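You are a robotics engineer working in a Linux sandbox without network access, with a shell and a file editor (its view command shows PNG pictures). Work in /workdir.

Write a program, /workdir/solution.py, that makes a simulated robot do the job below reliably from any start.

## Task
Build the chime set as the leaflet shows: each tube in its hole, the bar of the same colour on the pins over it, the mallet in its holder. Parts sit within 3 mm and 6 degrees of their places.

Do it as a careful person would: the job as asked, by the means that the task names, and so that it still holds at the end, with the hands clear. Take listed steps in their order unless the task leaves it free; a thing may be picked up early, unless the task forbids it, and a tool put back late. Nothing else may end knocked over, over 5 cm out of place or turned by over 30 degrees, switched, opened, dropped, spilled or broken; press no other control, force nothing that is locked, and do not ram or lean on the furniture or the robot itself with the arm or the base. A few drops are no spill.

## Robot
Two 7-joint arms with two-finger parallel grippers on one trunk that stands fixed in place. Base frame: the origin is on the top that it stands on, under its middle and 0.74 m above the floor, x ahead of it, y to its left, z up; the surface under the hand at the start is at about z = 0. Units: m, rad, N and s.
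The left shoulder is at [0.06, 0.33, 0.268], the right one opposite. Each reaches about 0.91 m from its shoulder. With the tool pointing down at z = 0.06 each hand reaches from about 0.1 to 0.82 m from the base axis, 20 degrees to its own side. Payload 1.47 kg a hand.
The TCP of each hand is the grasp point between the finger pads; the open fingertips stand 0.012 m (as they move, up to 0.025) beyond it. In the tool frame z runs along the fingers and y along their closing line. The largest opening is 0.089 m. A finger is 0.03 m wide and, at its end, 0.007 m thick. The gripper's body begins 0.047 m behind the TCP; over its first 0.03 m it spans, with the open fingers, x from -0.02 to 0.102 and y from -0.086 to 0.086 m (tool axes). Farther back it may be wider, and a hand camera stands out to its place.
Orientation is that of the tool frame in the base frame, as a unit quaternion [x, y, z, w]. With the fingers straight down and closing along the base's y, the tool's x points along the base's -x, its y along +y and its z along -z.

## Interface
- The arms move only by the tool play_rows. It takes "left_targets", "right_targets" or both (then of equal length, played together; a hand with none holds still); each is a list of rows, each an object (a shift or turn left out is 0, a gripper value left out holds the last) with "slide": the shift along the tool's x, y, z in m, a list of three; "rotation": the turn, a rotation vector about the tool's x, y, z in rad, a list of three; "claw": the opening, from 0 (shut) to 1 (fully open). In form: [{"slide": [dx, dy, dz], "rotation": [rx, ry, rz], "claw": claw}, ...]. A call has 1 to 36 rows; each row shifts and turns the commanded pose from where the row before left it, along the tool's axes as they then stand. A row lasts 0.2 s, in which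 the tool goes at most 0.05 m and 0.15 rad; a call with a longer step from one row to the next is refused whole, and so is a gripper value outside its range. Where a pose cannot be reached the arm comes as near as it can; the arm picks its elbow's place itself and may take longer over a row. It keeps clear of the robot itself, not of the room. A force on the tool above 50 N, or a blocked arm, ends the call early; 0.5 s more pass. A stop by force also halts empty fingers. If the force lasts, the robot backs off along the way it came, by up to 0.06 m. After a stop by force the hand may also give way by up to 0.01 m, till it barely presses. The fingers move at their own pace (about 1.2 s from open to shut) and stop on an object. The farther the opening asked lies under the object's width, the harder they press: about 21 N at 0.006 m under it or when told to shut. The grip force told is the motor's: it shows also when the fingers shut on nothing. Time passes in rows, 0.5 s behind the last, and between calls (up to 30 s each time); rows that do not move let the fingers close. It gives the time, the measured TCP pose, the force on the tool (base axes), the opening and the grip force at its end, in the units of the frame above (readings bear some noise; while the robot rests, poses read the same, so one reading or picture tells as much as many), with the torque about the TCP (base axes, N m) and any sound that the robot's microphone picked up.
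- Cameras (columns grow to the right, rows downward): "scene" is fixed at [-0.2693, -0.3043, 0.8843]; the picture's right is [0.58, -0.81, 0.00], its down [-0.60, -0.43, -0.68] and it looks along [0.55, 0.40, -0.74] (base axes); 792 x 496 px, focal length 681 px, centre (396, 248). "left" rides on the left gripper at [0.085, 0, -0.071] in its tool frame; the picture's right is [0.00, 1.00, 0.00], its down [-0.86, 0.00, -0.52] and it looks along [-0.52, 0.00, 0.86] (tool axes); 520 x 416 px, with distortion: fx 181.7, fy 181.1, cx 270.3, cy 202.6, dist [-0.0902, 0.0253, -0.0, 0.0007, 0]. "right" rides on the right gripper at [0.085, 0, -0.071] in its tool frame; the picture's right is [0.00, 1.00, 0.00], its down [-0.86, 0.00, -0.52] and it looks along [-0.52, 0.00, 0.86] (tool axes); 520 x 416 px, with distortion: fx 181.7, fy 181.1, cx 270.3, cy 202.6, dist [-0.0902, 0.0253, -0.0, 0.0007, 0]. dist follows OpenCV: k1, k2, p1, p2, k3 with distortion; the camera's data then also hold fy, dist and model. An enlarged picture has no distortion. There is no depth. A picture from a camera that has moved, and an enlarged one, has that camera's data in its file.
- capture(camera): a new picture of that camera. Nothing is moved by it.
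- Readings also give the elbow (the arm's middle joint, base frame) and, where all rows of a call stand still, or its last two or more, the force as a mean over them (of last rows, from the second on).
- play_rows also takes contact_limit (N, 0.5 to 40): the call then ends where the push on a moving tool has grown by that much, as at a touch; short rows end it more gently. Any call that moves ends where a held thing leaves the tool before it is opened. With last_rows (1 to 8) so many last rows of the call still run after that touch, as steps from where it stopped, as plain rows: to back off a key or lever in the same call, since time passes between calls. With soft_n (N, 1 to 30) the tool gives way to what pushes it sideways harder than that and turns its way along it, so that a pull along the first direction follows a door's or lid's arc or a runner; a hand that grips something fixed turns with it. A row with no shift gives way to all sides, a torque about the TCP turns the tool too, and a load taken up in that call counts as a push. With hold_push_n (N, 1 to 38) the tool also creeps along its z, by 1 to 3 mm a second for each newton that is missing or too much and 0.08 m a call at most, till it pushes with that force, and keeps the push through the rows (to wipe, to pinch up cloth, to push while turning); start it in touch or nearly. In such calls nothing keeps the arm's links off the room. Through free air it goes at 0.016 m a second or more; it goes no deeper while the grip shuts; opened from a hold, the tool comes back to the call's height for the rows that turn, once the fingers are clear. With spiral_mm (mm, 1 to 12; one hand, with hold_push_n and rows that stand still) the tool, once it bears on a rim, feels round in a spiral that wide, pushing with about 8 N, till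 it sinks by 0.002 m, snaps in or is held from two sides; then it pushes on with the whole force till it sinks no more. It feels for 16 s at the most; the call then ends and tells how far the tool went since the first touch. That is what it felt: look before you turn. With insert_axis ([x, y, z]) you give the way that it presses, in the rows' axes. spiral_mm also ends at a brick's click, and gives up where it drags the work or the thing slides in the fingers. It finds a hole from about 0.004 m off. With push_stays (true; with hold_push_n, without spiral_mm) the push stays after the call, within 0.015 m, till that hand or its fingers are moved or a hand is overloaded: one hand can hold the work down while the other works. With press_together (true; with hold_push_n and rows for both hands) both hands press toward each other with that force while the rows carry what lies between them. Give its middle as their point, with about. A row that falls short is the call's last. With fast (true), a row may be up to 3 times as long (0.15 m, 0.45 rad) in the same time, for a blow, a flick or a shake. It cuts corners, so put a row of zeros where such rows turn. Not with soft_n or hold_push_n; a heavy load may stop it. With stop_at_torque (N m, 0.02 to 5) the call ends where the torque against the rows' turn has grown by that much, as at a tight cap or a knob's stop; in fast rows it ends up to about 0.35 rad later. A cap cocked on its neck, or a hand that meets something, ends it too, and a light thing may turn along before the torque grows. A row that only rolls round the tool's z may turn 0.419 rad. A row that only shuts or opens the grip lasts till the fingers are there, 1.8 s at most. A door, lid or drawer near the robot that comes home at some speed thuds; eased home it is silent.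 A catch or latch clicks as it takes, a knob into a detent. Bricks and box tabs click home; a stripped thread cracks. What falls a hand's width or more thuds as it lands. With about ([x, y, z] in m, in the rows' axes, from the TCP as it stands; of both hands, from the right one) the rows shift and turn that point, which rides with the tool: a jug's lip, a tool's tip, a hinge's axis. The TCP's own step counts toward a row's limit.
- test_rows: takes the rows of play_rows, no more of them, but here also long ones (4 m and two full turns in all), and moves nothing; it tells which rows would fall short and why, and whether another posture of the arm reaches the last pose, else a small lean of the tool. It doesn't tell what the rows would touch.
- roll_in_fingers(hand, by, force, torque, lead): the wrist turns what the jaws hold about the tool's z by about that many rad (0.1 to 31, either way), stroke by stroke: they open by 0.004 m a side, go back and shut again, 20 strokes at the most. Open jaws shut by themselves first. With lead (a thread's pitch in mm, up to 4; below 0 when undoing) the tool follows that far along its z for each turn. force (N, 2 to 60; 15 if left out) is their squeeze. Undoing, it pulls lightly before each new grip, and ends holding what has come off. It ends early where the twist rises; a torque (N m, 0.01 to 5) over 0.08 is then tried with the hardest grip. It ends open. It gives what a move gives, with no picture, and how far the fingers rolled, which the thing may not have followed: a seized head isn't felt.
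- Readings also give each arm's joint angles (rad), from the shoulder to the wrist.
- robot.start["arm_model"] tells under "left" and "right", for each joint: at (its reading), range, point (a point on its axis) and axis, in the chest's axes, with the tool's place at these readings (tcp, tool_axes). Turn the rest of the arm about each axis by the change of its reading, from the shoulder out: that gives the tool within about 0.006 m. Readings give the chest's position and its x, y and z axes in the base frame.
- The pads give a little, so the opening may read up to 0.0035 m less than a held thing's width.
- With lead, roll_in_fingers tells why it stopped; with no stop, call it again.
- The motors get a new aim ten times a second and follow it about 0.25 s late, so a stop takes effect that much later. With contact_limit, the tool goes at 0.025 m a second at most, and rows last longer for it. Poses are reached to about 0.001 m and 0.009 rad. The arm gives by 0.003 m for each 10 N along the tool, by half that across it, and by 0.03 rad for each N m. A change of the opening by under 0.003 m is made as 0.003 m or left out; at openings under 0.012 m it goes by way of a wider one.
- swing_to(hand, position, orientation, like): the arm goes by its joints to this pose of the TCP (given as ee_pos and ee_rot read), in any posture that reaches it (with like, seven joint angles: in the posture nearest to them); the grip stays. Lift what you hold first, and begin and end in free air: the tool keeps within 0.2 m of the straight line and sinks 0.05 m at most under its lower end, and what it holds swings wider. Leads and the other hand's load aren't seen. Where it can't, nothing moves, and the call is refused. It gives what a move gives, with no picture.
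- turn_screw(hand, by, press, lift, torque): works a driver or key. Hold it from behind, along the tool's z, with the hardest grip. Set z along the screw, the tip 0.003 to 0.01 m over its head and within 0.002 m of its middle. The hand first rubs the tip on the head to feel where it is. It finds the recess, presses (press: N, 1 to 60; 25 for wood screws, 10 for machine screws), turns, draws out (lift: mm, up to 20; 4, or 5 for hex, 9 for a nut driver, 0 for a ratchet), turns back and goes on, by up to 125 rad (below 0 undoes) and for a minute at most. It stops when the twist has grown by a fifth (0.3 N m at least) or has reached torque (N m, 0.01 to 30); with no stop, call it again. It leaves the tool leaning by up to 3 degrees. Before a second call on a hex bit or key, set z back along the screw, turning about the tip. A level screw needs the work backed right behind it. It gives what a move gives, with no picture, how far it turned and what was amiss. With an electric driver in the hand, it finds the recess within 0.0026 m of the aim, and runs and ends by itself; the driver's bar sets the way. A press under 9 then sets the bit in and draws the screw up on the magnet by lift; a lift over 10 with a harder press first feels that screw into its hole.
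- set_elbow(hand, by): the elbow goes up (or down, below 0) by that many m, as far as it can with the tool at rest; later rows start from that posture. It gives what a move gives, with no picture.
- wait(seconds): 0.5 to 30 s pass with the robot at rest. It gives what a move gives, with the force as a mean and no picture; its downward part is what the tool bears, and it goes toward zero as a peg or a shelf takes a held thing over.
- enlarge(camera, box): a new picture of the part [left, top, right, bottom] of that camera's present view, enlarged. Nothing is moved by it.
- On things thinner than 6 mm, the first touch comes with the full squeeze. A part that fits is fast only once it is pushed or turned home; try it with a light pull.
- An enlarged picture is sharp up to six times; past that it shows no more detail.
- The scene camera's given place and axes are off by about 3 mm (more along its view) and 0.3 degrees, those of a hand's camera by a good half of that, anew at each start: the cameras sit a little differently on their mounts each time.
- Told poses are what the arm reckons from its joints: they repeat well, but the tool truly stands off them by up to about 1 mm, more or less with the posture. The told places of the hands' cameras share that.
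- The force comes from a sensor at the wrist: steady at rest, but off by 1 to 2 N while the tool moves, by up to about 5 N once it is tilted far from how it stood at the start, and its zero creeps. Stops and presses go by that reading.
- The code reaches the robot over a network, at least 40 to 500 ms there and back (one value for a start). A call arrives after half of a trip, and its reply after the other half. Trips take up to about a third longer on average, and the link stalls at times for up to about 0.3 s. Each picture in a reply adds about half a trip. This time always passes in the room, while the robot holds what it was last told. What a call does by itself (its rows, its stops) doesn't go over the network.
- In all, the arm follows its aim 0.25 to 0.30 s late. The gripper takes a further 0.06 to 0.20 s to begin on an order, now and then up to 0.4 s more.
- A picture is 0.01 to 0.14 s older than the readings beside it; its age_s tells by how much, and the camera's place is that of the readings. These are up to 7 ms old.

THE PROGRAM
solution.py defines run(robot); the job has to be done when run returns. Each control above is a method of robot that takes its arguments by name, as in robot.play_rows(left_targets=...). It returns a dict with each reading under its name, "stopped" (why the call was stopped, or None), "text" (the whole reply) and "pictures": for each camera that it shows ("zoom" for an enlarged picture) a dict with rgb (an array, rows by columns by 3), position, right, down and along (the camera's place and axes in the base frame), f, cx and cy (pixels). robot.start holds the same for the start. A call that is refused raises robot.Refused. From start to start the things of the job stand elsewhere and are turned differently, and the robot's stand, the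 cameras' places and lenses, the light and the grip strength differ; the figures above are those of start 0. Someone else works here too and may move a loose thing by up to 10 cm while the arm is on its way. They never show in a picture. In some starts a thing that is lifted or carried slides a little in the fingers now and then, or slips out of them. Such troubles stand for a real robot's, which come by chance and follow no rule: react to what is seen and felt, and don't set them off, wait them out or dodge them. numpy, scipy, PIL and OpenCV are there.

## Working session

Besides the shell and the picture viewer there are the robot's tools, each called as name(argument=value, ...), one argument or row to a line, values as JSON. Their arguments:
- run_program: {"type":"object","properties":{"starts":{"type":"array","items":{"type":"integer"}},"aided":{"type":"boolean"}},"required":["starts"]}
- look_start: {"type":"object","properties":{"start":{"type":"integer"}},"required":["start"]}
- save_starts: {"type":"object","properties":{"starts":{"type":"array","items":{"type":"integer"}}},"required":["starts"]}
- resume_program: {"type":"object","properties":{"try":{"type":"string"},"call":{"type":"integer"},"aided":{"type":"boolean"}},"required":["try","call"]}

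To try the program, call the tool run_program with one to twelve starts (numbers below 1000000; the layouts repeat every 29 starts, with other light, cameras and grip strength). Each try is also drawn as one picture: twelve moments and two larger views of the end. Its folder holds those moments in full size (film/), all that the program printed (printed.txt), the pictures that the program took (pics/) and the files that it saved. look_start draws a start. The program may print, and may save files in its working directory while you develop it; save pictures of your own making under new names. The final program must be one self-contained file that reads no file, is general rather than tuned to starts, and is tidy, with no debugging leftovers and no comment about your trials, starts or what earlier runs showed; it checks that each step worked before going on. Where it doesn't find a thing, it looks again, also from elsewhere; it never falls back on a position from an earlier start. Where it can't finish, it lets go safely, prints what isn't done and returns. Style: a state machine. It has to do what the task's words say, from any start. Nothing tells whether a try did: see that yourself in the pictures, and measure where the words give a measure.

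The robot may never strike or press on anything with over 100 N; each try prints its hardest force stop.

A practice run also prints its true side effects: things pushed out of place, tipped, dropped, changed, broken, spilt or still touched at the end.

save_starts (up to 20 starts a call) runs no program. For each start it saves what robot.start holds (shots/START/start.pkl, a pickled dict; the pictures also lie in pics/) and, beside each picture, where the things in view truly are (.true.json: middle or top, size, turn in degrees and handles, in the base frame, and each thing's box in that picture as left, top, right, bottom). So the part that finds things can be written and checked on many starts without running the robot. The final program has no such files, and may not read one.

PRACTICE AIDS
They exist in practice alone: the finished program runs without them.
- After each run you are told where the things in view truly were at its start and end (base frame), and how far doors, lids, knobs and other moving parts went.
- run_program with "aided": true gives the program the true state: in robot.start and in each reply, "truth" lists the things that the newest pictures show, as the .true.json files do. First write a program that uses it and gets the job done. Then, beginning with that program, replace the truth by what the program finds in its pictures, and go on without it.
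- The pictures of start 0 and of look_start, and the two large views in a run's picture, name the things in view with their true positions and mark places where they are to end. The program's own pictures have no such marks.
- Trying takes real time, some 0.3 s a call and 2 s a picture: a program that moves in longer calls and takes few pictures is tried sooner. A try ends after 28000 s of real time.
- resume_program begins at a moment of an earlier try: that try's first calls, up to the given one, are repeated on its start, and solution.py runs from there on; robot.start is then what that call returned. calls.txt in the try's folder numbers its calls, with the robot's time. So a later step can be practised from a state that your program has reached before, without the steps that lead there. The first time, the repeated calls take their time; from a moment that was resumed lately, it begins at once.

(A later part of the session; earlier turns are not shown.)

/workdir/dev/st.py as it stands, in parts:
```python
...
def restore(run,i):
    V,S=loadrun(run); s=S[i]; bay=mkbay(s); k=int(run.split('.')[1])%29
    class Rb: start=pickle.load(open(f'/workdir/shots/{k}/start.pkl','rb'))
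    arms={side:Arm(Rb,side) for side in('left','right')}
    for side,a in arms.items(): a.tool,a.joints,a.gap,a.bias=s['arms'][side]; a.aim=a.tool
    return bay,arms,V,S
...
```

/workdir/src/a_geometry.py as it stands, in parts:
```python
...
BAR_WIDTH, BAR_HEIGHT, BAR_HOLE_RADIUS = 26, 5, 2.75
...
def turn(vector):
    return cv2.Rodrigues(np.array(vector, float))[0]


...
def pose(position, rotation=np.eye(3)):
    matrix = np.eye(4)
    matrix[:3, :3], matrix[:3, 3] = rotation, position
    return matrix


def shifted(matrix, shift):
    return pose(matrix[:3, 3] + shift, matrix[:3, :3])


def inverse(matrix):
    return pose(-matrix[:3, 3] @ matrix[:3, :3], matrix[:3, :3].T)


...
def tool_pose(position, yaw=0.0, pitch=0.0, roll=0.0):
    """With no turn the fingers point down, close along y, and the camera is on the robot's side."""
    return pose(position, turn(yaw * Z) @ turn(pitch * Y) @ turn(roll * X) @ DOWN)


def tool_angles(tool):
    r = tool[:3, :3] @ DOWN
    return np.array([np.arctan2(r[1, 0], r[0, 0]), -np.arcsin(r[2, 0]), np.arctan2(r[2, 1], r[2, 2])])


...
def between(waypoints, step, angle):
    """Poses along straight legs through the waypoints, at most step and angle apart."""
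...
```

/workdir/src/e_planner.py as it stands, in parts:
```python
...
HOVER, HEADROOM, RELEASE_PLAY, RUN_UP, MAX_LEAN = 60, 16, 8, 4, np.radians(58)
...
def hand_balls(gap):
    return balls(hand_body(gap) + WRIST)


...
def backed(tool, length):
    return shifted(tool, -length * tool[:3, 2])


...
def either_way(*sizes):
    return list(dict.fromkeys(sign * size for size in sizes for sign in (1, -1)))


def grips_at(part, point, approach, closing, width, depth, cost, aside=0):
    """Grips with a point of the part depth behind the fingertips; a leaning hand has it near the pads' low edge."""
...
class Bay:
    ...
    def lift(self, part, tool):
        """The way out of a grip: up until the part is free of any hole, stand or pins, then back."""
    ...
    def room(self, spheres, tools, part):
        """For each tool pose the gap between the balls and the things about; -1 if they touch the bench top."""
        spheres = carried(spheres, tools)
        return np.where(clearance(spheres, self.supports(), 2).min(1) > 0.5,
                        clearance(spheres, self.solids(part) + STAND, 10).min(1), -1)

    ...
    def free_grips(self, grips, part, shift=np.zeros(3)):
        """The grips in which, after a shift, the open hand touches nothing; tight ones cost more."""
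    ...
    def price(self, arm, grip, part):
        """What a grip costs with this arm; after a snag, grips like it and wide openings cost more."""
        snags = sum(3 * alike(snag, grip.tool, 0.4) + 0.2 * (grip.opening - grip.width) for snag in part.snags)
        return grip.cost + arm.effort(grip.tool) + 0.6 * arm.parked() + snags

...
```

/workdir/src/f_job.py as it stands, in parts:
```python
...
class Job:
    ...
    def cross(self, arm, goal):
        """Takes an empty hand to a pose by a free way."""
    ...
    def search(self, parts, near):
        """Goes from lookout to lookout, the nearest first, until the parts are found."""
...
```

View /workdir/runs/034_start215/film.png

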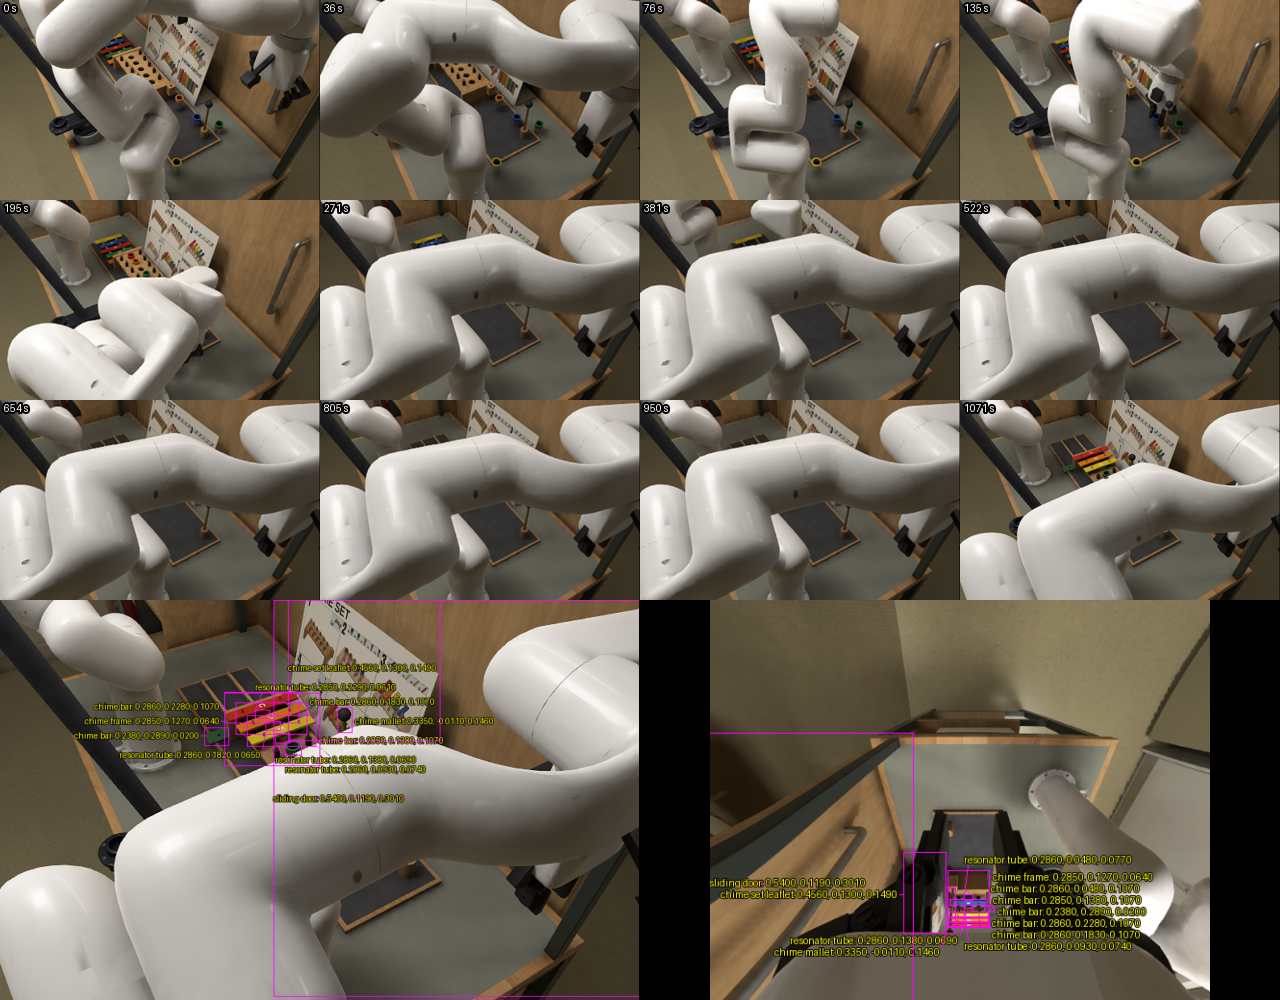

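```bash
cd /workdir && cat dev/st.py dev/p1.py dev/p7.py dev/vw.py; awk '{t=substr($0,2,4)+0} t>=700 && t<=955' runs/034_start215/log.txt | grep -E "NOT ALLOWED|state|PLAN" | cut -c1-250 | head -50; nproc
```

```text
from vw import *
def restore(run,i):
    V,S=loadrun(run); s=S[i]; bay=mkbay(s); k=int(run.split('.')[1])%29
    class Rb: start=pickle.load(open(f'/workdir/shots/{k}/start.pkl','rb'))
    arms={side:Arm(Rb,side) for side in('left','right')}
    for side,a in arms.items(): a.tool,a.joints,a.gap,a.bias=s['arms'][side]; a.aim=a.tool
    return bay,arms,V,S
def blame(bay,spheres,part=None):
    out=[]
    for name,sol in [(t.name,t.solids()) for t in(bay.bench,bay.frame,bay.leaflet,*bay.parts) if t is not part]+[('supports',bay.supports()),('mast',MAST),('stand',STAND[3:])]:
        if sol:
            g=clearance(spheres,sol).min()
            if g<14: out.append(f'{name}:{g:.0f}')
    return out
from lib import *
import pickle, truth
def world(k):
    T=truth.things(k); bay=Bay(); b=1000*np.array(T['chime work board']['centre'])
    bay.bench.pose=pose((b[0],b[1]+9,0)); bay.frame.pose=pose((b[0],b[1]+9,87))
    l=1000*np.array(T['chime set leaflet']['centre']); bay.leaflet.pose=pose((l[0]-55,l[1],0))
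    for n,t,br in zip(NOTES,bay.tubes,bay.bars):
        d=T['tube '+n.colour]; c=1000*np.array(d['centre'])
        if d['tilt']<20: t.pose=pose((c[0],c[1],1000*d['foot_top_z'][1]))
        else:
            u=heading(np.radians(d['yaw']-90)); out=(c-b)*(1,0,0) if abs(c[0]-b[0])>100 else (c-b)*(0,1,0)
            t.pose=t.lying(c*(1,1,0),u*np.sign(u@out))
        br.pose=pose((b[0],b[1]+dict(orange=189,green=233,red=277,blue=321,yellow=365)[n.colour],27))
    bay.mallet.pose=pose((b[0]+55,b[1]-350,177))
    return bay
def planar(arm):
    if abs(arm.joints[2])<.6: return
    j=arm.joints
    for _ in range(60):
        t,p,ax=arm.kinematics(j); J=np.hstack([np.cross(ax,t[:3,3]-p)/1000,ax]).T; n=np.linalg.svd(J)[2][-1]
        n*=np.sign(n[:3]@np.cross(ax[:3],p[3]-p[:3])[:,2]); k=arm.track(j+.06*n,arm.tool)
        if arm.kinematics(k)[1][3,2]<=p[3,2] or (np.abs(k)[[0,2,4,6]]>3).any() or k[3]>max(3.1,j[3]) or k[1]<-2: break
        j=k
    arm.joints=j
def sim(arm,w):
    f=arm.follow(arm.joints,[arm.tool]+w); assert f is not None
    arm.joints=f[0]; arm.tool=w[-1]
def goto(bay,arm,g):
    r=next(bay.routes(arm,arm.joints,arm.tool,g,hand_balls(arm.gap)),None)
    if r is None: print('  NO ROUTE',arm.side,arm.tool[:3,3],g[:3,3]); return
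    sim(arm,r[0]); return True
def ang(t): return np.degrees(tool_angles(t)).round().astype(int)
if __name__=='__main__':
  for k in map(int,sys.argv[1:]):
    class Rb: start=pickle.load(open(f'/workdir/shots/{k}/start.pkl','rb'))
    arms=[Arm(Rb,s) for s in('left','right')]; bay=world(k); print('start',k)
    look={a.side:tool_pose(apply(bay.bench.pose,(-10,y,330)),np.pi) for a,y in zip(arms,(270,-230))}
    for a in arms:
        sim(a,[tool_pose((280,a.tool[1,3],360))]); a.gap=40; goto(bay,a,look[a.side])
    order=sorted(bay.tubes,key=lambda t:-round(t.pose[2,2]))+[bay.bars[i] for i in (3,1,0,4,2)]+[bay.mallet]
    for part in order:
        for _ in range(4):
            t=time.time(); pl=bay.next_plan(arms,[part],lambda a,w:all(o is a or o.parked() or goto(bay,o,o.parking) for o in arms))
            if not pl: print('  FAIL',part.name,part.pose[:3,3]); break
            a,g=pl.arm,pl.grip; lift=bay.lift(part,g.tool); sim(a,pl.route+[g.tool]); q=a.joints; sim(a,lift)
            goal,route=next(bay.carries(a,a.joints,a.tool,part,g,bay.goals(a,part,pl.kind,g)))
            gap=bay.room(hand_balls(g.opening),[g.tool],part)[0]
            sim(a,route+[goal.tool]); part.pose=bay.seat(part) if pl.kind==SEAT else goal.tool@g.held
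            if len(sys.argv)<4 or abs(a.joints[2])>1.2 or abs(q[2])>1.2 or pl.kind!=SEAT or g.cost>1.5 and isinstance(part,Tube) or time.time()-t>3: print(f'  {part.name:12s} {a.side:5s} {pl.kind:8s} at{g.tool[:3,3].round()} {ang(g.tool)} w{g.width:.0f}/{g.opening:.0f} gap{gap:.1f} c{g.cost:.1f} -> {goal.tool[:3,3].round()} {ang(goal.tool)} h{max(w[2,3] for w in route):.0f} q{q.round(1)} {time.time()-t:.1f}s')
            sim(a,[backed(goal.tool,HOVER)]); planar(a)
            if pl.kind==SEAT: break
from p6 import *
def cases():
    for c in CASES: yield c,case(*c)
    for run,i,k in (('18.22',14,4),('25.14',-5,3),('18.8',-3,4)):
        bay,arms,V,S=restore(run,i); yield run,(bay,list(arms.values()),bay.bars[k])
for c,(bay,A,bar) in cases():
    t=time.time(); B=inverse(bay.bench.pose); yes=lambda a,w:True
    p=bay.next_plan(A,[bar],yes)
    print(c,(B@bar.pose)[:3,3],p and (p.arm.side,p.kind,p.grip.opening,(B@p.grip.tool)[:3,3],np.degrees(tool_angles(p.grip.tool)).round(),round(p.grip.cost,1),bay.stroke),f'{time.time()-t:.0f}s')
from lib import *
import pickle
def rundir(n):
    a,_,b=str(n).partition('.'); return sorted(glob.glob(f'/workdir/runs/{int(a):03d}_start{b or "*"}'))[0]
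def loadrun(n): return pickle.load(open(rundir(n)+'/views.pkl','rb'))
def mkview(o):
    v=View.__new__(View); v.__dict__.update({k:o[k] for k in('eye','axes','focal','centre','distortion','size')})
    v.rgb=cv2.imdecode(o['png'],1).astype(np.float32); v.layers={}; v.blinds=placed(o['tool'],hand_body(o['gap']),1); return v
_b=Bay(); THINGS={t.name:t for t in(_b.frame,_b.leaflet,*_b.parts)}
def mkbay(state):
    bay=Bay()
    for t in(bay.bench,bay.frame,bay.leaflet,*bay.parts): t.pose=state['poses'][t.name]
    return bay
if __name__=='__main__':
    V,S=loadrun(sys.argv[1]); ims=[]
    for k in map(int,sys.argv[2:]):
        o=V[k]; v=mkview(o); best={}
        for f in o['fits']:
            if f[0] not in best or f[2]>best[f[0]][2]: best[f[0]]=f
        im=np.clip(v.rgb,0,255).astype(np.uint8)[:,:,::-1].copy()
        for name,at,q,st,sp,others in best.values():
            P,N,K=v.edges(THINGS[name],at,[Solid(*s) for s in others])
            for p,kk in zip(v.project(P),K): cv2.circle(im,tuple(np.round(p*16).astype(int).tolist()),16,[(255,255,0),(0,255,0),(255,0,0),(255,0,255)][kk],-1,cv2.LINE_AA,4)
        cv2.putText(im,f'{k} '+' '.join(f'{f[0]}:{f[2]:.2f}' for f in best.values()),(4,14),0,.45,(255,255,255),1,cv2.LINE_AA); ims.append(im)
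    n=len(ims); mont(ims,'/workdir/view/m1.png',min(n,3 if n!=4 else 2) if n<10 else 4,1 if n<=4 else .8 if n<10 else .62)
[ 703  582]   state 12
[ 706  582]     NOT ALLOWED left [226.6  98.6 133.3] [180   0  14] left hand would fall short: row 5, 6 (row 5: joint 2, 4 at its end (1 is at the shoulder); short by 0.027 m and 0.0 rad; another posture of the arm reaches the last pose)
[ 707  582]     NOT ALLOWED left [226.6  98.6 133.3] [180   0  14] left hand would fall short: row 5, 6 (row 5: joint 2, 4 at its end (1 is at the shoulder); short by 0.027 m and 0.0 rad; another posture of the arm reaches the last pose)
[ 711  595]     NOT ALLOWED right [226.6  98.6 133.3] [180   0  14] right hand would fall short: row 4, 5, 6, 7, 8 (row 4: the arm would meet the other arm; short by 0.094 m and 0.0 rad; another posture of the arm reaches the last pose)
[ 713  595]     NOT ALLOWED right [226.6  98.6 133.3] [180   0  14] right hand would fall short: row 4, 5, 6, 7, 8 (row 4: the arm would meet the other arm; short by 0.094 m and 0.0 rad; another posture of the arm reaches the last pose)
[ 715  595]     NOT ALLOWED right [213.2  96.  128.9] [-178   14    7] right hand would fall short: row 4, 5, 6, 7, 8, 9 (row 4: the arm would meet the other arm; short by 0.172 m and 0.0 rad; another posture of the arm reaches the last pose)
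[ 717  595]     NOT ALLOWED right [223.1  98.6 133.1] [-177   14   14] right hand would fall short: row 4, 5, 6, 7, 8, 9, 10 (row 4: the arm would meet the other arm; short by 0.157 m and 0.0 rad; another posture of the arm reaches the last pose)
[ 720  595]     NOT ALLOWED right [212.6  93.5 129.3] [  0 -14   0] right hand would fall short: row 5, 6, 7, 8, 9, 10, 11, 12 (row 5: the arm would meet the other arm; short by 0.021 m and 0.14 rad; another posture of the arm reaches the last pose)
[ 722  595]     NOT ALLOWED left [208.7  91.  127.4] [176  28  -8] left hand would fall short: row 4, 5, 6, 7, 8, 9 (row 4: the arm would meet the robot's body; short by 0.154 m and 0.0 rad; another posture of the arm reaches the last pose)
[ 724  595]     NOT ALLOWED left [212.6  93.5 129.3] [  0 -14   0] left hand would fall short: row 8, 9 (row 8: the arm would meet the robot's body; short by 0.026 m and 0.0 rad; another posture of the arm reaches the last pose)
[ 726  595]     NOT ALLOWED right [208.7  91.  127.4] [176  28  -8] right hand would fall short: row 6, 7, 8, 9, 10, 11 (row 6: the arm would meet the other arm; short by 0.249 m and 0.0 rad; another posture of the arm reaches the last pose)
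[ 726  595]   NO PLAN green bar [237.6 288.7  22.2] z[  0.1 -24.1  52. ] yaw179.9 23.3s
[ 730  595]     NOT ALLOWED right [226.6  98.6 133.3] [180   0  14] right hand would fall short: row 4, 5, 6, 7, 8 (row 4: the arm would meet the other arm; short by 0.094 m and 0.0 rad; another posture of the arm reaches the last pose)
[ 731  595]     NOT ALLOWED left [226.6  98.6 133.3] [180   0  14] left hand would fall short: row 5, 6 (row 5: joint 2, 4 at its end (1 is at the shoulder); short by 0.027 m and 0.0 rad; another posture of the arm reaches the last pose)
[ 733  595]     NOT ALLOWED right [226.6  98.6 133.3] [180   0  14] right hand would fall short: row 4, 5, 6, 7, 8 (row 4: the arm would meet the other arm; short by 0.094 m and 0.0 rad; another posture of the arm reaches the last pose)
[ 734  595]     NOT ALLOWED left [226.6  98.6 133.3] [180   0  14] left hand would fall short: row 5, 6 (row 5: joint 2, 4 at its end (1 is at the shoulder); short by 0.027 m and 0.0 rad; another posture of the arm reaches the last pose)
[ 737  595]     NOT ALLOWED right [213.2  96.  128.9] [-178   14    7] right hand would fall short: row 4, 5, 6, 7, 8, 9 (row 4: the arm would meet the other arm; short by 0.172 m and 0.0 rad; another posture of the arm reaches the last pose)
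[ 739  595]     NOT ALLOWED right [223.1  98.6 133.1] [-177   14   14] right hand would fall short: row 4, 5, 6, 7, 8, 9, 10 (row 4: the arm would meet the other arm; short by 0.157 m and 0.0 rad; another posture of the arm reaches the last pose)
[ 742  595]     NOT ALLOWED right [212.6  93.5 129.3] [  0 -14   0] right hand would fall short: row 5, 6, 7, 8, 9, 10, 11, 12 (row 5: the arm would meet the other arm; short by 0.021 m and 0.14 rad; another posture of the arm reaches the last pose)
[ 744  595]     NOT ALLOWED right [208.7  91.  127.4] [176  28  -8] right hand would fall short: row 6, 7, 8, 9, 10, 11 (row 6: the arm would meet the other arm; short by 0.249 m and 0.0 rad; another posture of the arm reaches the last pose)
[ 746  595]     NOT ALLOWED left [208.7  91.  127.4] [176  28  -8] left hand would fall short: row 4, 5, 6, 7, 8, 9 (row 4: the arm would meet the robot's body; short by 0.154 m and 0.0 rad; another posture of the arm reaches the last pose)
[ 747  595]     NOT ALLOWED left [212.6  93.5 129.3] [  0 -14   0] left hand would fall short: row 8, 9 (row 8: the arm would meet the robot's body; short by 0.026 m and 0.0 rad; another posture of the arm reaches the last pose)
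[ 747  595]   NO PLAN green bar [237.6 288.7  22.2] z[  0.1 -24.1  52. ] yaw179.9 21.0s
[ 752  595]     NOT ALLOWED right [ 156.1 -125.7   42.5] [180   0   1] right hand would fall short: row 4, 5, 6, 7, 8 (row 4: the arm would meet the other arm; short by 0.094 m and 0.0 rad; another posture of the arm reaches the last pose)
[ 754  595]     NOT ALLOWED right [ 191.1 -125.6   42.5] [180   0   1] right hand would fall short: row 4, 5, 6, 7, 8 (row 4: the arm would meet the other arm; short by 0.094 m and 0.0 rad; another posture of the arm reaches the last pose)
[ 755  595]     NOT ALLOWED left [225.4 440.4  52.5] [180   0   1] left hand would fall short: row 5, 6, 8, 9, 10 (row 5: joint 2, 4 at its end (1 is at the shoulder); short by 0.027 m and 0.0 rad; another posture of the arm reaches the last pose)
[ 756  595]     NOT ALLOWED left [225.4 451.4  52.5] [180   0   1] left hand would fall short: row 5, 6, 8, 9, 10 (row 5: joint 2, 4 at its end (1 is at the shoulder); short by 0.027 m and 0.0 rad; another posture of the arm reaches the last pose)
[ 760  595]     NOT ALLOWED right [ 212.8 -128.1   42.8] [178  14  -6] right hand would fall short: row 4, 5, 6, 7, 8, 9, 10 (row 4: the arm would meet the other arm; short by 0.172 m and 0.0 rad; another posture of the arm reaches the last pose)
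[ 763  595]     NOT ALLOWED right [ 177.8 -128.1   42.8] [178  14  -6] right hand would fall short: row 4, 5, 6, 7, 8, 9, 10 (row 4: the arm would meet the other arm; short by 0.172 m and 0.0 rad; another posture of the arm reaches the last pose)
[ 767  595]     NOT ALLOWED right [ 212.1 -131.    44.3] [ -3 -14  13] right hand would fall short: row 5, 6, 7, 8, 9, 10, 11 (row 5: the arm would meet the other arm; short by 0.021 m and 0.14 rad; another posture of the arm reaches the last pose)
[ 770  595]     NOT ALLOWED right [ 177.1 -131.1   44.3] [ -3 -14  13] right hand would fall short: row 5, 6, 7, 8, 9, 10, 11, 12, 13 (row 5: the arm would meet the other arm; short by 0.021 m and 0.14 rad; another posture of the arm reaches the last
[ 774  595]     NOT ALLOWED left [ 142.1 -131.1   44.3] [ -3 -14  13] left hand would fall short: row 8, 9, 12, 13, 14 (row 8: the arm would meet the robot's body; short by 0.026 m and 0.0 rad; no clear posture reaches the last pose from here; it doe
[ 776  595]     NOT ALLOWED left [ 177.1 -131.1   44.3] [ -3 -14  13] left hand would fall short: row 8, 9, 12, 14 (row 8: the arm would meet the robot's body; short by 0.026 m and 0.0 rad; no clear posture reaches the last pose from here; it does wi
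[ 782  595]     NOT ALLOWED right [226.6  93.5 126.5] [0 0 0] right hand would fall short: row 6, 7, 8, 9, 10, 11, 12 (row 6: the arm would meet the other arm; short by 0.217 m and 0.0 rad; another posture of the arm reaches the last pose)
[ 785  595]     NOT ALLOWED right [226.6  93.5 126.5] [0 0 0] right hand would fall short: row 6, 7, 8, 9, 10, 11, 12 (row 6: the arm would meet the other arm; short by 0.217 m and 0.0 rad; another posture of the arm reaches the last pose)
[ 788  595]     NOT ALLOWED left [226.6  93.5 126.5] [0 0 0] left hand would fall short: row 6, 7, 8, 9 (row 6: the arm would meet the robot's body; short by 0.011 m and 0.0 rad; another posture of the arm reaches the last pose)
[ 790  595]     NOT ALLOWED left [226.6  93.5 126.5] [0 0 0] left hand would fall short: row 6, 7, 8, 9 (row 6: the arm would meet the robot's body; short by 0.011 m and 0.0 rad; another posture of the arm reaches the last pose)
[ 792  595]     NOT ALLOWED right [226.6  95.8 129.5] [180   0   7] right hand would fall short: row 4, 5, 6, 7, 8, 9 (row 4: the arm would meet the other arm; short by 0.143 m and 0.0 rad; another posture of the arm reaches the last pose)
[ 795  595]     NOT ALLOWED right [226.6  95.8 129.5] [180   0   7] right hand would fall short: row 4, 5, 6, 7, 8, 9 (row 4: the arm would meet the other arm; short by 0.143 m and 0.0 rad; another posture of the arm reaches the last pose)
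[ 797  595]     NOT ALLOWED left [239.9  91.2 127.3] [ -2 -14   7] left hand would fall short: row 8, 9 (row 8: the arm would meet the robot's body; short by 0.016 m and 0.0 rad; another posture of the arm reaches the last pose)
[ 800  595]     NOT ALLOWED right [223.4  91.2 127.3] [ -2 -14   7] right hand would fall short: row 5, 6, 7, 8, 9, 10, 11 (row 5: the arm would meet the other arm; short by 0.049 m and 0.297 rad; another posture of the arm reaches the last pose)
[ 802  595]     NOT ALLOWED left [226.6  95.8 129.5] [180   0   7] left hand would fall short: row 4, 5, 6, 7, 8 (row 4: the arm would meet the robot's body; short by 0.015 m and 0.0 rad; another posture of the arm reaches the last pose)
[ 804  595]     NOT ALLOWED left [226.6  95.8 129.5] [180   0   7] left hand would fall short: row 4, 5, 6, 7, 8 (row 4: the arm would meet the robot's body; short by 0.015 m and 0.0 rad; another posture of the arm reaches the last pose)
[ 806  595]     NOT ALLOWED left [223.4  91.2 127.3] [ -2 -14   7] left hand would fall short: row 7, 8, 9, 10, 11 (row 7: the arm would meet the robot's body; short by 0.157 m and 0.0 rad; another posture of the arm reaches the last pose)
[ 810  595]     NOT ALLOWED right [229.5  95.8 129.3] [-2 14 -7] right hand would fall short: row 6, 7, 8, 9, 10, 11 (row 6: the arm would meet the other arm; short by 0.144 m and 0.0 rad; another posture of the arm reaches the last pose)
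[ 813  595]     NOT ALLOWED left [226.6  89.1 130.2] [ 0  0 14] left hand would fall short: row 7, 8, 9, 10 (row 7: the arm would meet the robot's body; short by 0.041 m and 0.0 rad; another posture of the arm reaches the last pose)
[ 816  595]     NOT ALLOWED left [229.5  95.8 129.3] [-2 14 -7] left hand would fall short: row 7, 8, 9, 10 (row 7: the arm would meet the robot's body; short by 0.045 m and 0.0 rad; another posture of the arm reaches the last pose)
[ 818  595]     NOT ALLOWED right [239.4  93.5 127.8] [180  14   0] right hand would fall short: row 4, 5, 6, 7, 8, 9 (row 4: the arm would meet the other arm; short by 0.185 m and 0.0 rad; another posture of the arm reaches the last pose)
[ 821  595]     NOT ALLOWED right [229.5  95.8 129.3] [-2 14 -7] right hand would fall short: row 6, 7, 8, 9, 10, 11 (row 6: the arm would meet the other arm; short by 0.144 m and 0.0 rad; another posture of the arm reaches the last pose)
[ 824  595]     NOT ALLOWED left [226.6  89.1 130.2] [ 0  0 14] left hand would fall short: row 7, 8, 9, 10 (row 7: the arm would meet the robot's body; short by 0.041 m and 0.0 rad; another posture of the arm reaches the last pose)
2
```

```bash
cd /workdir && ls -t dev | head -30; cat dev/p6.py; grep -l "first" dev/*.py dev/*.sh
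```

```text
q5.py
p7.py
p1.py
q4.py
q3.py
debug.py
q2.py
q1.py
p5.py
rs.py
h3.py
p6.py
slip.py
p4.py
x3.py
l1.py
sm.sh
p3.py
a3.py
h2.py
p2.py
a2.py
a1.py
st.py
sq.sh
d1.py
x2.py
r3.py
t1.py
r2.py
from st import *
def case(run,name,nth=-2):
    V,S=loadrun(run); 
    idx=[i for i,s in enumerate(S) if s['poses'][name] is not None and 80<s['poses'][name][2,3]<107]
    bay,arms,V,S=restore(run,idx[nth]); bar=next(p for p in bay.parts if p.name==name)
    return bay,list(arms.values()),bar
CASES=[('25.17','blue bar',-3),('25.20','blue bar',-3),('25.26','green bar',-4),('25.26','green bar',1),('25.14','red bar',0)]
if __name__=='__main__':
  for c in CASES:
    bay,A,bar=case(*c); B=inverse(bay.bench.pose); actual=bar.pose
    print('==',c,(B@bar.pose)[:3,3],bar.pose[:3,2],[p.name for p in bay.bars if bay.seated(p)])
    for L in (0,26,36,48,60,-26,-36):
        stroke=-L*unit(actual[:3,0]*(1,1,0))*np.sign(actual[0,0])
        gaps = clearance(carried(balls(bar.body), between([actual, shifted(actual, stroke)], 5, 1)), bay.solids(bar)).min(1)
        with supposed(bar,shifted(actual,stroke)):
            g=bay.free_grips(bar); t=time.time()
            ps=[bay.pick(A,bar,k,lambda a,w:True) for k in (SEAT,ASIDE)]
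        n=0
        if L:
          for grip in pushes(bar,unit(stroke)):
            end = shifted(grip.tool, stroke); way = [backed(grip.tool, HOVER), grip.tool, end, backed(end, HOVER)]
            n+=bay.room(hand_balls(0), between(way, 6, 1), bar).min()>1
        print(L,'gaps',gaps[0].round(1),gaps.min().round(1),'grips',len(g),[p and (p.arm.side,np.degrees(tool_angles(p.grip.tool)).round()) for p in ps],'pushes',n,f'{time.time()-t:.0f}s')
dev/debug.py
dev/rs.py
```

```bash
cd /workdir && cat dev/rs.py; cat dev/slip.py; cat dev/q5.py | head -30; grep -n "play left" runs/034_start215/log.txt | awk 'NR>0' | sed -n '/\[ 64[0-9]/,/\[ 66[0-9]/p' | cut -c1-200; grep -E "^\S+ (51[0-9]|53[0-9])\." runs/034_start215/calls.txt
```

```text
"""rs.py RUN:TIME ... [extra dev files]: builds solution.py to resume at the first CHOOSE at or after that robot time"""
from vw import *
import re
def plain(o):
    if isinstance(o,dict): return {a:plain(b) for a,b in o.items()}
    if isinstance(o,(list,tuple,np.ndarray)): return [plain(x) for x in o]
    return o.item() if isinstance(o,np.generic) else o
data=[]
for arg in (a for a in sys.argv[1:] if ':' in a):
    run,t=arg.split(':'); t=float(t); d=rundir(run); V,S=loadrun(run)
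    times=[float(re.match(r'\[ *\d+ +(\d+)\]',l)[1]) for l in open(d+'/log.txt') if '] CHOOSE' in l]
    i=next(k for k,x in enumerate(times) if x>=t); s=S[i]
    k=int(run.split('.')[1])%29; st=pickle.load(open(f'/workdir/shots/{k}/start.pkl','rb'))
    data.append(plain(dict(time=times[i],arm_model=st['arm_model'],poses=s['poses'],bias={a:v[3] for a,v in s['arms'].items()})))
    print(os.path.basename(d),'state',i,'time',times[i],[l.strip()[:40] for l in open(d+'/calls.txt') if (m:=re.search(r'([\d.]+) s',l)) and abs(float(m[1])-times[i])<.8])
code=f'''

_DS = {data!r}
def run(robot):
    now = robot.wait(seconds=0.5); _D = min(_DS, key=lambda d: abs(d['time'] - now['time_s']))
    class Proxy:
        start = dict(now, arm_model=_D['arm_model'], pictures={{s: robot.capture(camera=s)['pictures'][s] for s in ('left', 'right')}})
        def __getattr__(self, n): return getattr(robot, n)
    job = Job(Proxy()); bay = job.bay
    for t in (bay.bench, bay.frame, bay.leaflet, *bay.parts): t.pose = None if _D['poses'][t.name] is None else np.array(_D['poses'][t.name])
    for s, a in job.arms.items(): a.bias = np.array(_D['bias'][s])
    job.first = job.choose; job.run()
'''
open('/workdir/solution.py','w').write(open('/tmp/joined.py').read()+open('/workdir/dev/debug.py').read()+''.join(open(f).read() for f in sys.argv[1:] if ':' not in f)+code)


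# ---- emulated slips (development only)
import random as _random
_SLIP = dict(Bar=.25, Tube=.2, Mallet=.4)
_carry = Job.carry
def carry(self):
    part, arm = self.part, self.arm
    if not hasattr(self, 'rng'): self.rng = _random.Random(int(self.robot.start['left_ee_pos'][0] * 1e4) + _SEED)
    if self.kind == SEAT and not hasattr(part, 'slipped'):
        part.slipped = True
        if self.rng.random() < _SLIP[type(part).__name__]:
            grip = self.grip._replace(tool=arm.tool); part.pose = arm.tool @ grip.held; bay = self.bay
            goal, route = next(bay.carries(arm, arm.joints, arm.tool, part, grip, bay.goals(arm, part, SEAT, grip)), (None, None))
            if route and arm.allows(route):
                path = between([arm.aim] + route + [shifted(route[-1], part.sidestep * Y)], 35, 0.14)[1:]
                k = self.rng.randint(min(3, len(path)), len(path)); rows = rows_along([arm.aim] + path + [path[-1]] * 2)[:36]
                for r in rows[k - 1:k + 1]: r['claw'] = (grip.width + 12) / 89
                arm.aim = None; arm.read(self.robot.play_rows(**{arm.side + '_targets': rows})); arm.set_gap(0)
                _log('  EMULATED SLIP', part.name, k, len(path), path[k - 1][:3, 3])
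                if not self.holds(): return self.recover
    return _carry(self)
Job.carry = carry
_SEED = 1
from st import *
from p1 import goto
bay,arms,V,S=restore('30.112',6); A=list(arms.values()); part=bay.tubes[2]
n=[0]
def al(a,w):
    for o in A:
        if o is not a and not o.parked(): goto(bay,o,o.parking)
    g=min((t for t in w if t[2,3]<50),key=lambda t:t[0,3]); n[0]+=1
    print(a.side,g[:3,3].round(),np.degrees(tool_angles(g)).round(),'->',w[-1][:3,3].round(),clearance(carried(hand_balls(40),[g]),STAND,60).min().round()); return False if g[0,3]<170 and g[1,3]<-235 else a.side=='left'
t=time.time(); bay.next_plan(A,[part],al); print(n,time.time()-t)
404:[ 642  530]     play left n6  -> [280.2 478.3 339.8] [-89.8   0.   -0.2] gap34.1 F[ 0.9 -0.5  0.1] q[-0.1 -0.8 -0.3  2.3 -0.2  1.6  1.2] 
408:[ 650  536]     play left n15  -> [361.  296.7 107.9] [-90.3  -0.2   0. ] gap0.0 F[ 1.4 -0.7 -0.3] q[ 0.  -0.4  0.1  2.8  0.1  0.7  1.6] 
410:[ 652  538]     play left n5  -> [360.8 298.4  61.7] [-90.3  -0.2   0.2] gap0.0 F[ 1.2 -1.  -0.1] q[ 0.  -0.2  0.1  2.8  0.   0.5  1.6] 
411:[ 653  540]     play left n8 4 -> [361.5 298.6  47.4] [-90.3  -0.1   0.1] gap0.0 F[ 0.6 -0.7 -0.3] q[ 0.  -0.2  0.1  2.8  0.   0.5  1.6] 
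412:[ 660  545]     play left n18 8 -> [309.5 298.3  47.1] [-90.4  -0.1   0.2] gap0.0 F[ 1.  -0.6 -0.2] q[ 0.  -0.4  0.1  3.   0.1  0.5  1.6] 
319 510.1 s play_rows
320 510.4 s enlarge
321 510.8 s test_rows
322 514.8 s play_rows
323 515.1 s enlarge
328 530.2 s test_rows
329 530.5 s test_rows
330 532.4 s test_rows
331 536.2 s play_rows
332 538.0 s play_rows
```

```bash
cd /workdir && for d in runs/02[0-9]_* runs/03*; do [ -f $d/log.txt ] && grep -H -E "RESCUE push|NO PLAN to rescue" $d/log.txt | cut -c1-150 | head -4; done; cd dev; python3 vw.py 34.215 74 75 82 83 84 85
```

```text
runs/023_start22/log.txt:[  23  727]   NO PLAN to rescue blue bar
runs/023_start22/log.txt:[  78  778]   plan blue bar left RESCUE push [-36.   -0.2  -0. ] at[358.6 300.   48.8] [-90   0   0] c0.0 12.7s
runs/023_start22/log.txt:[ 191  841]   plan blue bar left RESCUE push [-26.   -0.1   0. ] at[326.6 297.7  47.1] [-90   0   0] c0.0 48.0s
runs/023_start22/log.txt:[ 481 1052]   NO PLAN to rescue blue bar
runs/025_start14/log.txt:[ 372  338]   NO PLAN to rescue orange tube
runs/025_start14/log.txt:[ 469  399]   NO PLAN to rescue orange tube
runs/025_start14/log.txt:[ 597  473]   NO PLAN to rescue orange tube
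runs/025_start14/log.txt:[ 708  544]   NO PLAN to rescue orange tube
runs/025_start17/log.txt:[ 797  748]   NO PLAN to rescue blue bar
runs/025_start17/log.txt:[ 869  794]   NO PLAN to rescue blue bar
runs/025_start17/log.txt:[ 927  842]   NO PLAN to rescue blue bar
runs/025_start17/log.txt:[1000  891]   NO PLAN to rescue blue bar
runs/025_start18/log.txt:[ 623  533]   plan blue bar left RESCUE push [-36.    1.2  -0. ] at[361.8  81.7 125.4] [178  11   0] c0.4 5.1s
runs/025_start20/log.txt:[ 714  513]   NO PLAN to rescue blue bar
runs/025_start20/log.txt:[ 874  619]   NO PLAN to rescue blue bar
runs/025_start20/log.txt:[ 968  707]   NO PLAN to rescue blue bar
runs/025_start20/log.txt:[1057  766]   NO PLAN to rescue blue bar
runs/025_start26/log.txt:[1327  952]   NO PLAN to rescue green bar
runs/025_start26/log.txt:[1399 1016]   NO PLAN to rescue green bar
runs/025_start26/log.txt:[1465 1051]   NO PLAN to rescue green bar
runs/025_start26/log.txt:[1536 1096]   NO PLAN to rescue green bar
runs/026_start17/log.txt:[ 578  796]   plan blue bar left RESCUE push [-52.   -0.2   0. ] at[358.  257.8 119.2] [90  0  0] c2.1 6.7s
runs/027_start20/log.txt:[ 603  665]   NO PLAN to rescue blue bar
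runs/027_start20/log.txt:[ 725  756]   NO PLAN to rescue blue bar
runs/027_start20/log.txt:[ 862  824]   NO PLAN to rescue blue bar
runs/027_start20/log.txt:[ 969  922]   NO PLAN to rescue blue bar
runs/028_start26/log.txt:[ 914 1013]   plan green bar left RESCUE push [-52.   -1.2  -0. ] at[318.6 274.7 116. ] [1 0 0] c1.2 47.8s
runs/029_start109/log.txt:[ 227  173]   NO PLAN to rescue blue tube
runs/029_start109/log.txt:[ 336  233]   NO PLAN to rescue blue tube
runs/029_start109/log.txt:[ 490  292]   NO PLAN to rescue blue tube
runs/029_start109/log.txt:[ 621  353]   NO PLAN to rescue blue tube
runs/030_start112/log.txt:[ 902  318]   NO PLAN to rescue yellow tube
runs/032_start209/log.txt:[ 541  345]   plan orange bar left RESCUE push [-52.    0.4  -0. ] at[369.4 251.7 120.1] [ 90 -11   0] c1.4 7.4s
runs/034_start215/log.txt:[ 586  461]   NO PLAN to rescue green bar
runs/034_start215/log.txt:[ 648  530]   plan green bar left RESCUE push [-52.    0.2   0. ] at[360.9 298.3  47.6] [-90   0   0] c0.7 12.0s
runs/034_start215/log.txt:[ 953  595]   NO PLAN to rescue green bar
runs/034_start215/log.txt:[1204  728]   NO PLAN to rescue green bar
```

View /workdir/view/m1.png

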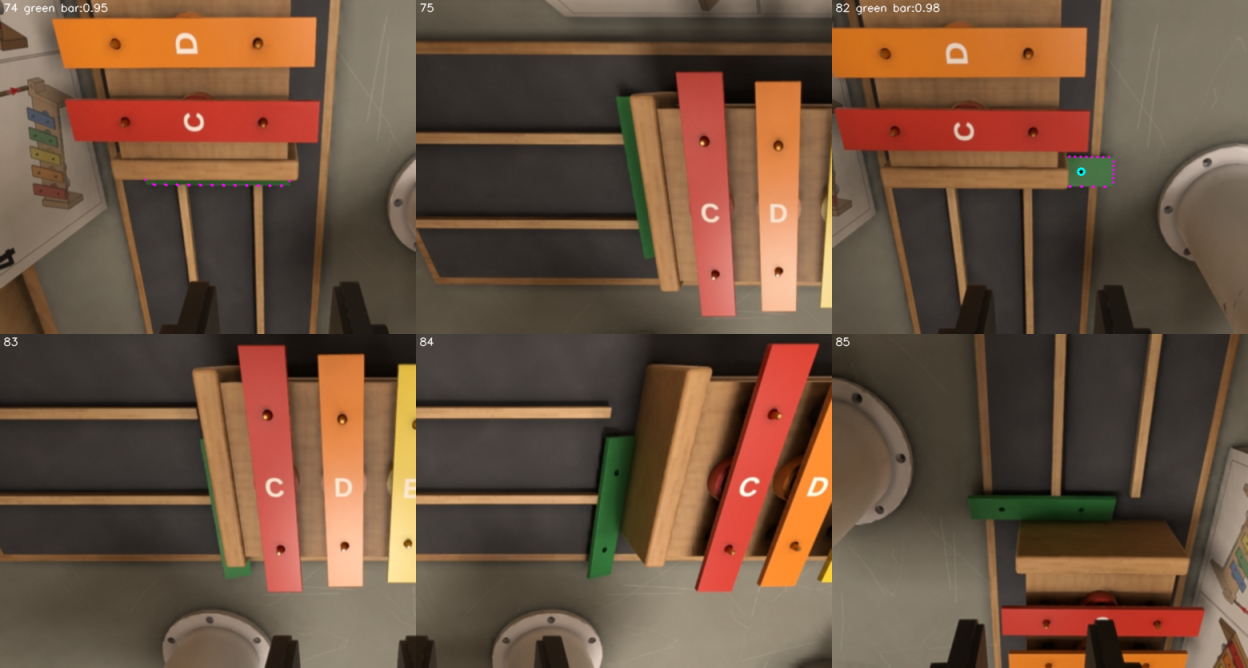

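```bash
cd /workdir && cat dev/lib.py | head -20; cat > dev/g1.py <<'E'
from st import *
import lib
def bg(part, rolls, side=Z):
    along, outward = part.pose[:3, 0], part.pose[:3, :3] @ side
    across, end, grips = np.cross(outward, along), part.length / 2, []
    width, middle = (BAR_WIDTH, part.foot / 2) if side[2] else (BAR_HEIGHT, part.foot / 2 + 7 * side)
    for offset, sense, slant, roll, depth in itertools.product(
            either_way(0, 20, 42, end - 6, end + 4), (1, -1), either_way(0, 0.25, 0.5), rolls, (5, 3.4, 1.9)):
        leaning = turn(roll * along) @ turn(slant * across)
        cost = 0.7 * (5 - depth) + 2 * abs(slant) + 4 * abs(roll) + abs(offset) / 20 + (abs(offset) > end)
        grips += grips_at(part, middle + offset * X, leaning @ -outward, sense * leaning @ across, width, depth + 7 * abs(roll), cost)
    return grips
for i in (11,12):
    bay,arms,V,S=restore('34.215',i); bar=bay.bars[3]; B=inverse(bay.bench.pose); act=bar.pose
    print('state',i,(B@act)[:3,3],act[:3,2])
    for x in (-60,-46,-36,-24,24,36,48):
        bar.pose=shifted(act,(x-(B@act)[0,3])*X)
        for name,rolls in (('old',either_way(0,.12,.24)),('new',either_way(.36,.48,.6))):
            G=bay.free_grips(bg(bar,rolls),bar)
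            G=[g for g in G if bay.room(hand_balls(g.opening), between([backed(g.tool,HOVER), g.tool, *bay.lift(bar,g.tool)], 6, 1), bar).min()>1]
            L=arms['left']; ok=[g for g in G if np.linalg.norm(L.outward(g.tool))>215]
            b=min(ok,key=lambda g:bay.price(L,g,bar),default=None)
            print(x,name,len(G),len(ok),b and ((B@b.tool)[:3,3],np.degrees(tool_angles(b.tool)).round(),b.opening,round(b.cost,1),round(bay.price(L,b,bar),1)))
E
cd dev && time python3 g1.py
```

```text
import sys, json, glob, os, time
sys.path.insert(0,'/workdir/dev')
_src=''.join(open(f).read() for f in sorted(glob.glob('/workdir/src/[a-y]_*.py')))
open('/tmp/joined.py','w').write(_src)
exec(compile(_src,'/tmp/joined.py','exec'))
from mont import mont
np.set_printoptions(precision=2,suppress=True,linewidth=170)
def load(path):
    d=json.load(open(path.replace('.png','.json')))
    d['rgb']=cv2.imread(path)[:,:,::-1].copy()
    return d
CAM=np.array([85,0,-71.])
CAMAX=np.array([[0,1,0],[-0.8553,0,-0.5182],[-0.5182,0,0.8553]]).T
def tool_of(v):
    R=v.axes@CAMAX.T
    return pose(v.eye-R@CAM,R)
def draw(v,items,scale=1.5,others=()):
    im=cv2.resize(np.clip(v.rgb,0,255).astype(np.uint8)[:,:,::-1],None,fx=scale,fy=scale,interpolation=cv2.INTER_CUBIC)
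    for th,at in items:
        P,N,K=v.edges(th,at,list(others))
state 11 [  1.35 154.87  23.81] [ 0.   -0.52  0.85]
-60 old 70 0 None
-60 new 49 0 None
-46 old 16 0 None
-46 new 36 0 None
-36 old 3 0 None
-36 new 25 0 None
-24 old 0 0 None
-24 new 10 0 None
24 old 0 0 None
24 new 0 0 None
36 old 0 0 None
36 new 0 0 None
48 old 0 0 None
48 new 0 0 None
state 12 [-46.49 149.99  22.24] [ 0.   -0.42  0.91]
-60 old 71 0 None
-60 new 44 0 None
-46 old 12 0 None
-46 new 22 0 None
-36 old 4 0 None
-36 new 12 0 None
-24 old 0 0 None
-24 new 4 0 None
24 old 0 0 None
24 new 0 0 None
36 old 0 0 None
36 new 0 0 None
48 old 0 0 None
48 new 0 0 None
real	0m42.773s
user	1m19.802s
sys	0m1.082s
```

```bash
cd /workdir && cat > dev/g2.py <<'E'
from st import *
import re
num=lambda s:np.array([float(x) for x in re.findall(r'-?\d+\.?\d*',s)])
R=[]
for f in glob.glob('/workdir/runs/0[23]*/log.txt'):
    for l in open(f):
        m=re.search(r'play (\w+) n\d+ \S* ?-> (\[.*?\]) (\[.*?\]) .* q(\[.*?\])',l)
        if m:
            t=tool_pose(num(m[2]),*np.radians(num(m[3]))); w=t[:3,3]-200*t[:3,2]-(60,330 if m[1]=='left' else -330,268)
            R.append((np.linalg.norm(w),np.hypot(*w[:2]),w[2],*num(m[4]),*t[:3,3],*num(m[3])))
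R=np.array(R); R=R[np.argsort(R[:,0])]
seen=[]
for r in R[:400]:
    if all(np.abs(r[10:13]-s).max()>15 for s in seen): seen.append(r[10:13]); print(r.round(1))
    if len(seen)>25: break
bay,arms,V,S=restore('34.215',12); print(arms['left'].range, arms['left'].points)
E
cd dev && python3 g2.py
```

```text
[148.2 140.7  46.5   1.2  -1.7  -0.8   3.2  -0.8   1.7   1.2 176.1 258.4 114.6 178.7  -0.4  -1.7]
[ 152.   151.9   -5.3    1.4   -1.9   -1.4    3.2   -1.1    1.9    1.5  122.9 -231.    69.4  179.9  -14.9    0.3]
[ 157.7  157.2   12.7    1.5   -1.1   -1.9    3.    -2.1   -0.6    1.9  210.1   81.2  280.  -179.8    0.1   89.8]
[ 159.2  157.5   23.1    1.2   -1.4   -0.8    3.2   -0.6    1.5    1.2  130.1 -230.2   98.1  179.8  -15.2   -0.2]
[160.7 141.2  76.6   0.8  -1.5  -0.2   3.1  -0.3   1.5   0.8 176.  257.6 144.7 178.7  -0.4  -1.8]
[ 164.9  159.4  -42.1    1.2   -1.6   -1.5    3.2   -1.2    1.7    1.3  137.1 -251.3   35.6 -179.9  -17.9   -0. ]
[ 167.2  167.1   -5.8    0.9   -1.2   -0.9    3.2   -0.7    1.4    0.6  168.1 -287.1   68.8 -165.3  -14.8   -0.2]
[ 167.4  167.1   -9.1    1.3   -1.8   -1.3    3.1   -1.     1.8    1.4  145.7 -250.8   68.6  180.   -17.9    0. ]
[167.7 164.5 -32.5   0.5  -1.3  -1.3   3.2  -1.    1.5   0.3 168.6 321.3  47.7 172.2 -13.5  15.1]
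[ 171.3  163.6   50.6    0.2   -1.2    0.4    3.1    0.5    1.5    0.2  137.6 -231.6  125.5  180.   -15.1    0.4]
[171.8 171.8   1.1   0.5  -1.5  -1.1   3.1  -0.8   1.6   0.4 174.5 326.6  81.4 172.6 -13.7  15. ]
[172.1 140.1 100.    1.4  -1.7  -0.6   3.   -0.6   1.8   1.3 174.2 257.  168.1 178.6  -0.4  -1.8]
[ 172.3  169.1   33.     0.4   -1.1    0.5    3.1    0.4    1.5    0.5  131.4  247.9  110.6 -175.7  -13.5  -11.7]
[172.5 165.7  47.9   0.8  -1.4  -0.7   3.1  -0.3   1.4   0.7 165.4 232.4 127.9 176.8 -14.6  13.7]
[ 174.7  174.1  -14.8    1.6   -1.7   -1.3    3.2   -1.5    1.8    1.6  216.5 -224.3   56.3 -179.3    9.     4.5]
[ 175.6  174.1   22.5    0.4   -1.    -0.1    3.1   -0.1    1.3    0.1  175.5 -285.9   97.1 -165.   -14.7   -0.4]
[175.6 175.   14.9   0.9  -1.7  -1.1   3.1  -1.1   1.7   0.9 233.7 312.9  82.9 179.9  -0.1  -0.3]
[175.9 175.8   6.9   0.5  -1.4  -1.    3.1  -1.    1.4   0.5 233.5 356.1  74.9 180.   -0.1   0. ]
[176.6 175.4 -20.1   0.8  -1.5  -1.3   3.2  -1.3   1.5   0.8 234.3 313.6  47.9 179.7  -0.1   0. ]
[ 176.8  176.5    9.9    0.4   -0.9    0.     3.1    0.2    1.2    0.4  154.5 -251.    88.1 -179.9  -18.4    0.1]
[176.9 164.9  63.9   0.9  -1.4  -0.7   3.1  -0.3   1.4   0.7 165.6 232.4 143.7 176.7 -14.3  13.8]
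[177.  175.9 -20.3   0.6  -1.5  -1.3   3.2  -1.3   1.5   0.6 234.2 358.1  47.7 179.7   0.2   0.2]
[ 177.2  176.2   19.2    0.4   -1.8   -1.4    3.1   -1.1    1.4    0.4  263.1  318.6  106.7 -175.6   10.5   23.4]
[177.7 175.1  30.   -0.3  -1.1   0.4   3.2   0.6   1.2  -0.4 234.9 288.8 103.4 179.8   0.   13.3]
[ 178.1  176.4  -24.5    2.6   -1.1   -1.     3.1   -1.2    1.5   -0.5   95.5 -154.8   66.4    4.9  -27.7    0.1]
[178.2 174.3  36.9   0.4  -1.2  -0.4   3.2  -0.4   1.2   0.4 234.5 312.9 104.9 180.    0.3  -0.1]
[[-2.95  2.95]
 [-1.92  1.96]
 [-2.95  2.95]
 [ 0.05  3.06]
 [-2.95  2.95]
 [-1.56  3.01]
 [-2.95  2.95]] [[ 60.07 330.09 268.  ]
 [ 60.07 330.09 268.  ]
 [ 57.97 331.79 561.  ]
 [ 94.96 294.48 561.5 ]
 [338.01  49.33 626.2 ]
 [338.01  49.33 626.2 ]
 [391.5   -4.58 529.2 ]]
```

```bash
cd /workdir/dev && sed -i 's/>215\]/>172]/; s/for x in (-60,-46,-36,-24,24,36,48)/for x in (-70,-58,-46,-36,-24,0)/; s/either_way(0, 0.25, 0.5), rolls/either_way(0, 0.25, 0.5,.75), rolls/' g1.py && time python3 g1.py
```

```text
state 11 [  1.35 154.87  23.81] [ 0.   -0.52  0.85]
-70 old 104 38 (array([-131.8 ,  144.68,   36.87]), array([ -9., -11.,  39.]), 38, np.float64(7.8), np.float64(8.7))
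-70 new 52 16 (array([-124.18,  157.3 ,   37.7 ]), array([178., -29.,   3.]), 38, np.float64(8.9), np.float64(8.9))
-58 old 56 12 (array([-129.8 ,  144.71,   36.9 ]), array([ -9., -11.,  39.]), 38, np.float64(9.3), np.float64(10.2))
-58 new 43 1 (array([-130.5 ,  140.47,   34.46]), array([-12.,  -9.,  53.]), 33, np.float64(14.4), np.float64(14.7))
-46 old 16 0 None
-46 new 36 2 (array([-101.66,  157.43,   40.81]), array([179., -15.,   3.]), 38, np.float64(10.2), np.float64(10.8))
-36 old 3 0 None
-36 new 25 2 (array([-101.66,  157.46,   40.85]), array([179., -15.,   3.]), 38, np.float64(11.7), np.float64(12.3))
-24 old 0 0 None
-24 new 10 0 None
0 old 0 0 None
0 new 0 0 None
state 12 [-46.49 149.99  22.24] [ 0.   -0.42  0.91]
-70 old 102 24 (array([-138.5 ,  141.06,   36.57]), array([-0.,  0., 32.]), 38, np.float64(9.1), np.float64(9.9))
-70 new 52 14 (array([-124.14,  153.8 ,   35.73]), array([175., -28.,  11.]), 38, np.float64(9.3), np.float64(9.4))
-58 old 54 3 (array([-129.98,  138.84,   35.65]), array([ -9., -11.,  40.]), 33, np.float64(11.7), np.float64(12.5))
-58 new 52 6 (array([-122.14,  153.81,   35.76]), array([175., -28.,  11.]), 38, np.float64(11.5), np.float64(11.5))
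-46 old 12 0 None
-46 new 22 0 None
-36 old 4 0 None
-36 new 12 0 None
-24 old 0 0 None
-24 new 4 0 None
0 old 0 0 None
0 new 0 0 None
real	0m49.421s
user	1m31.499s
sys	0m1.144s
```

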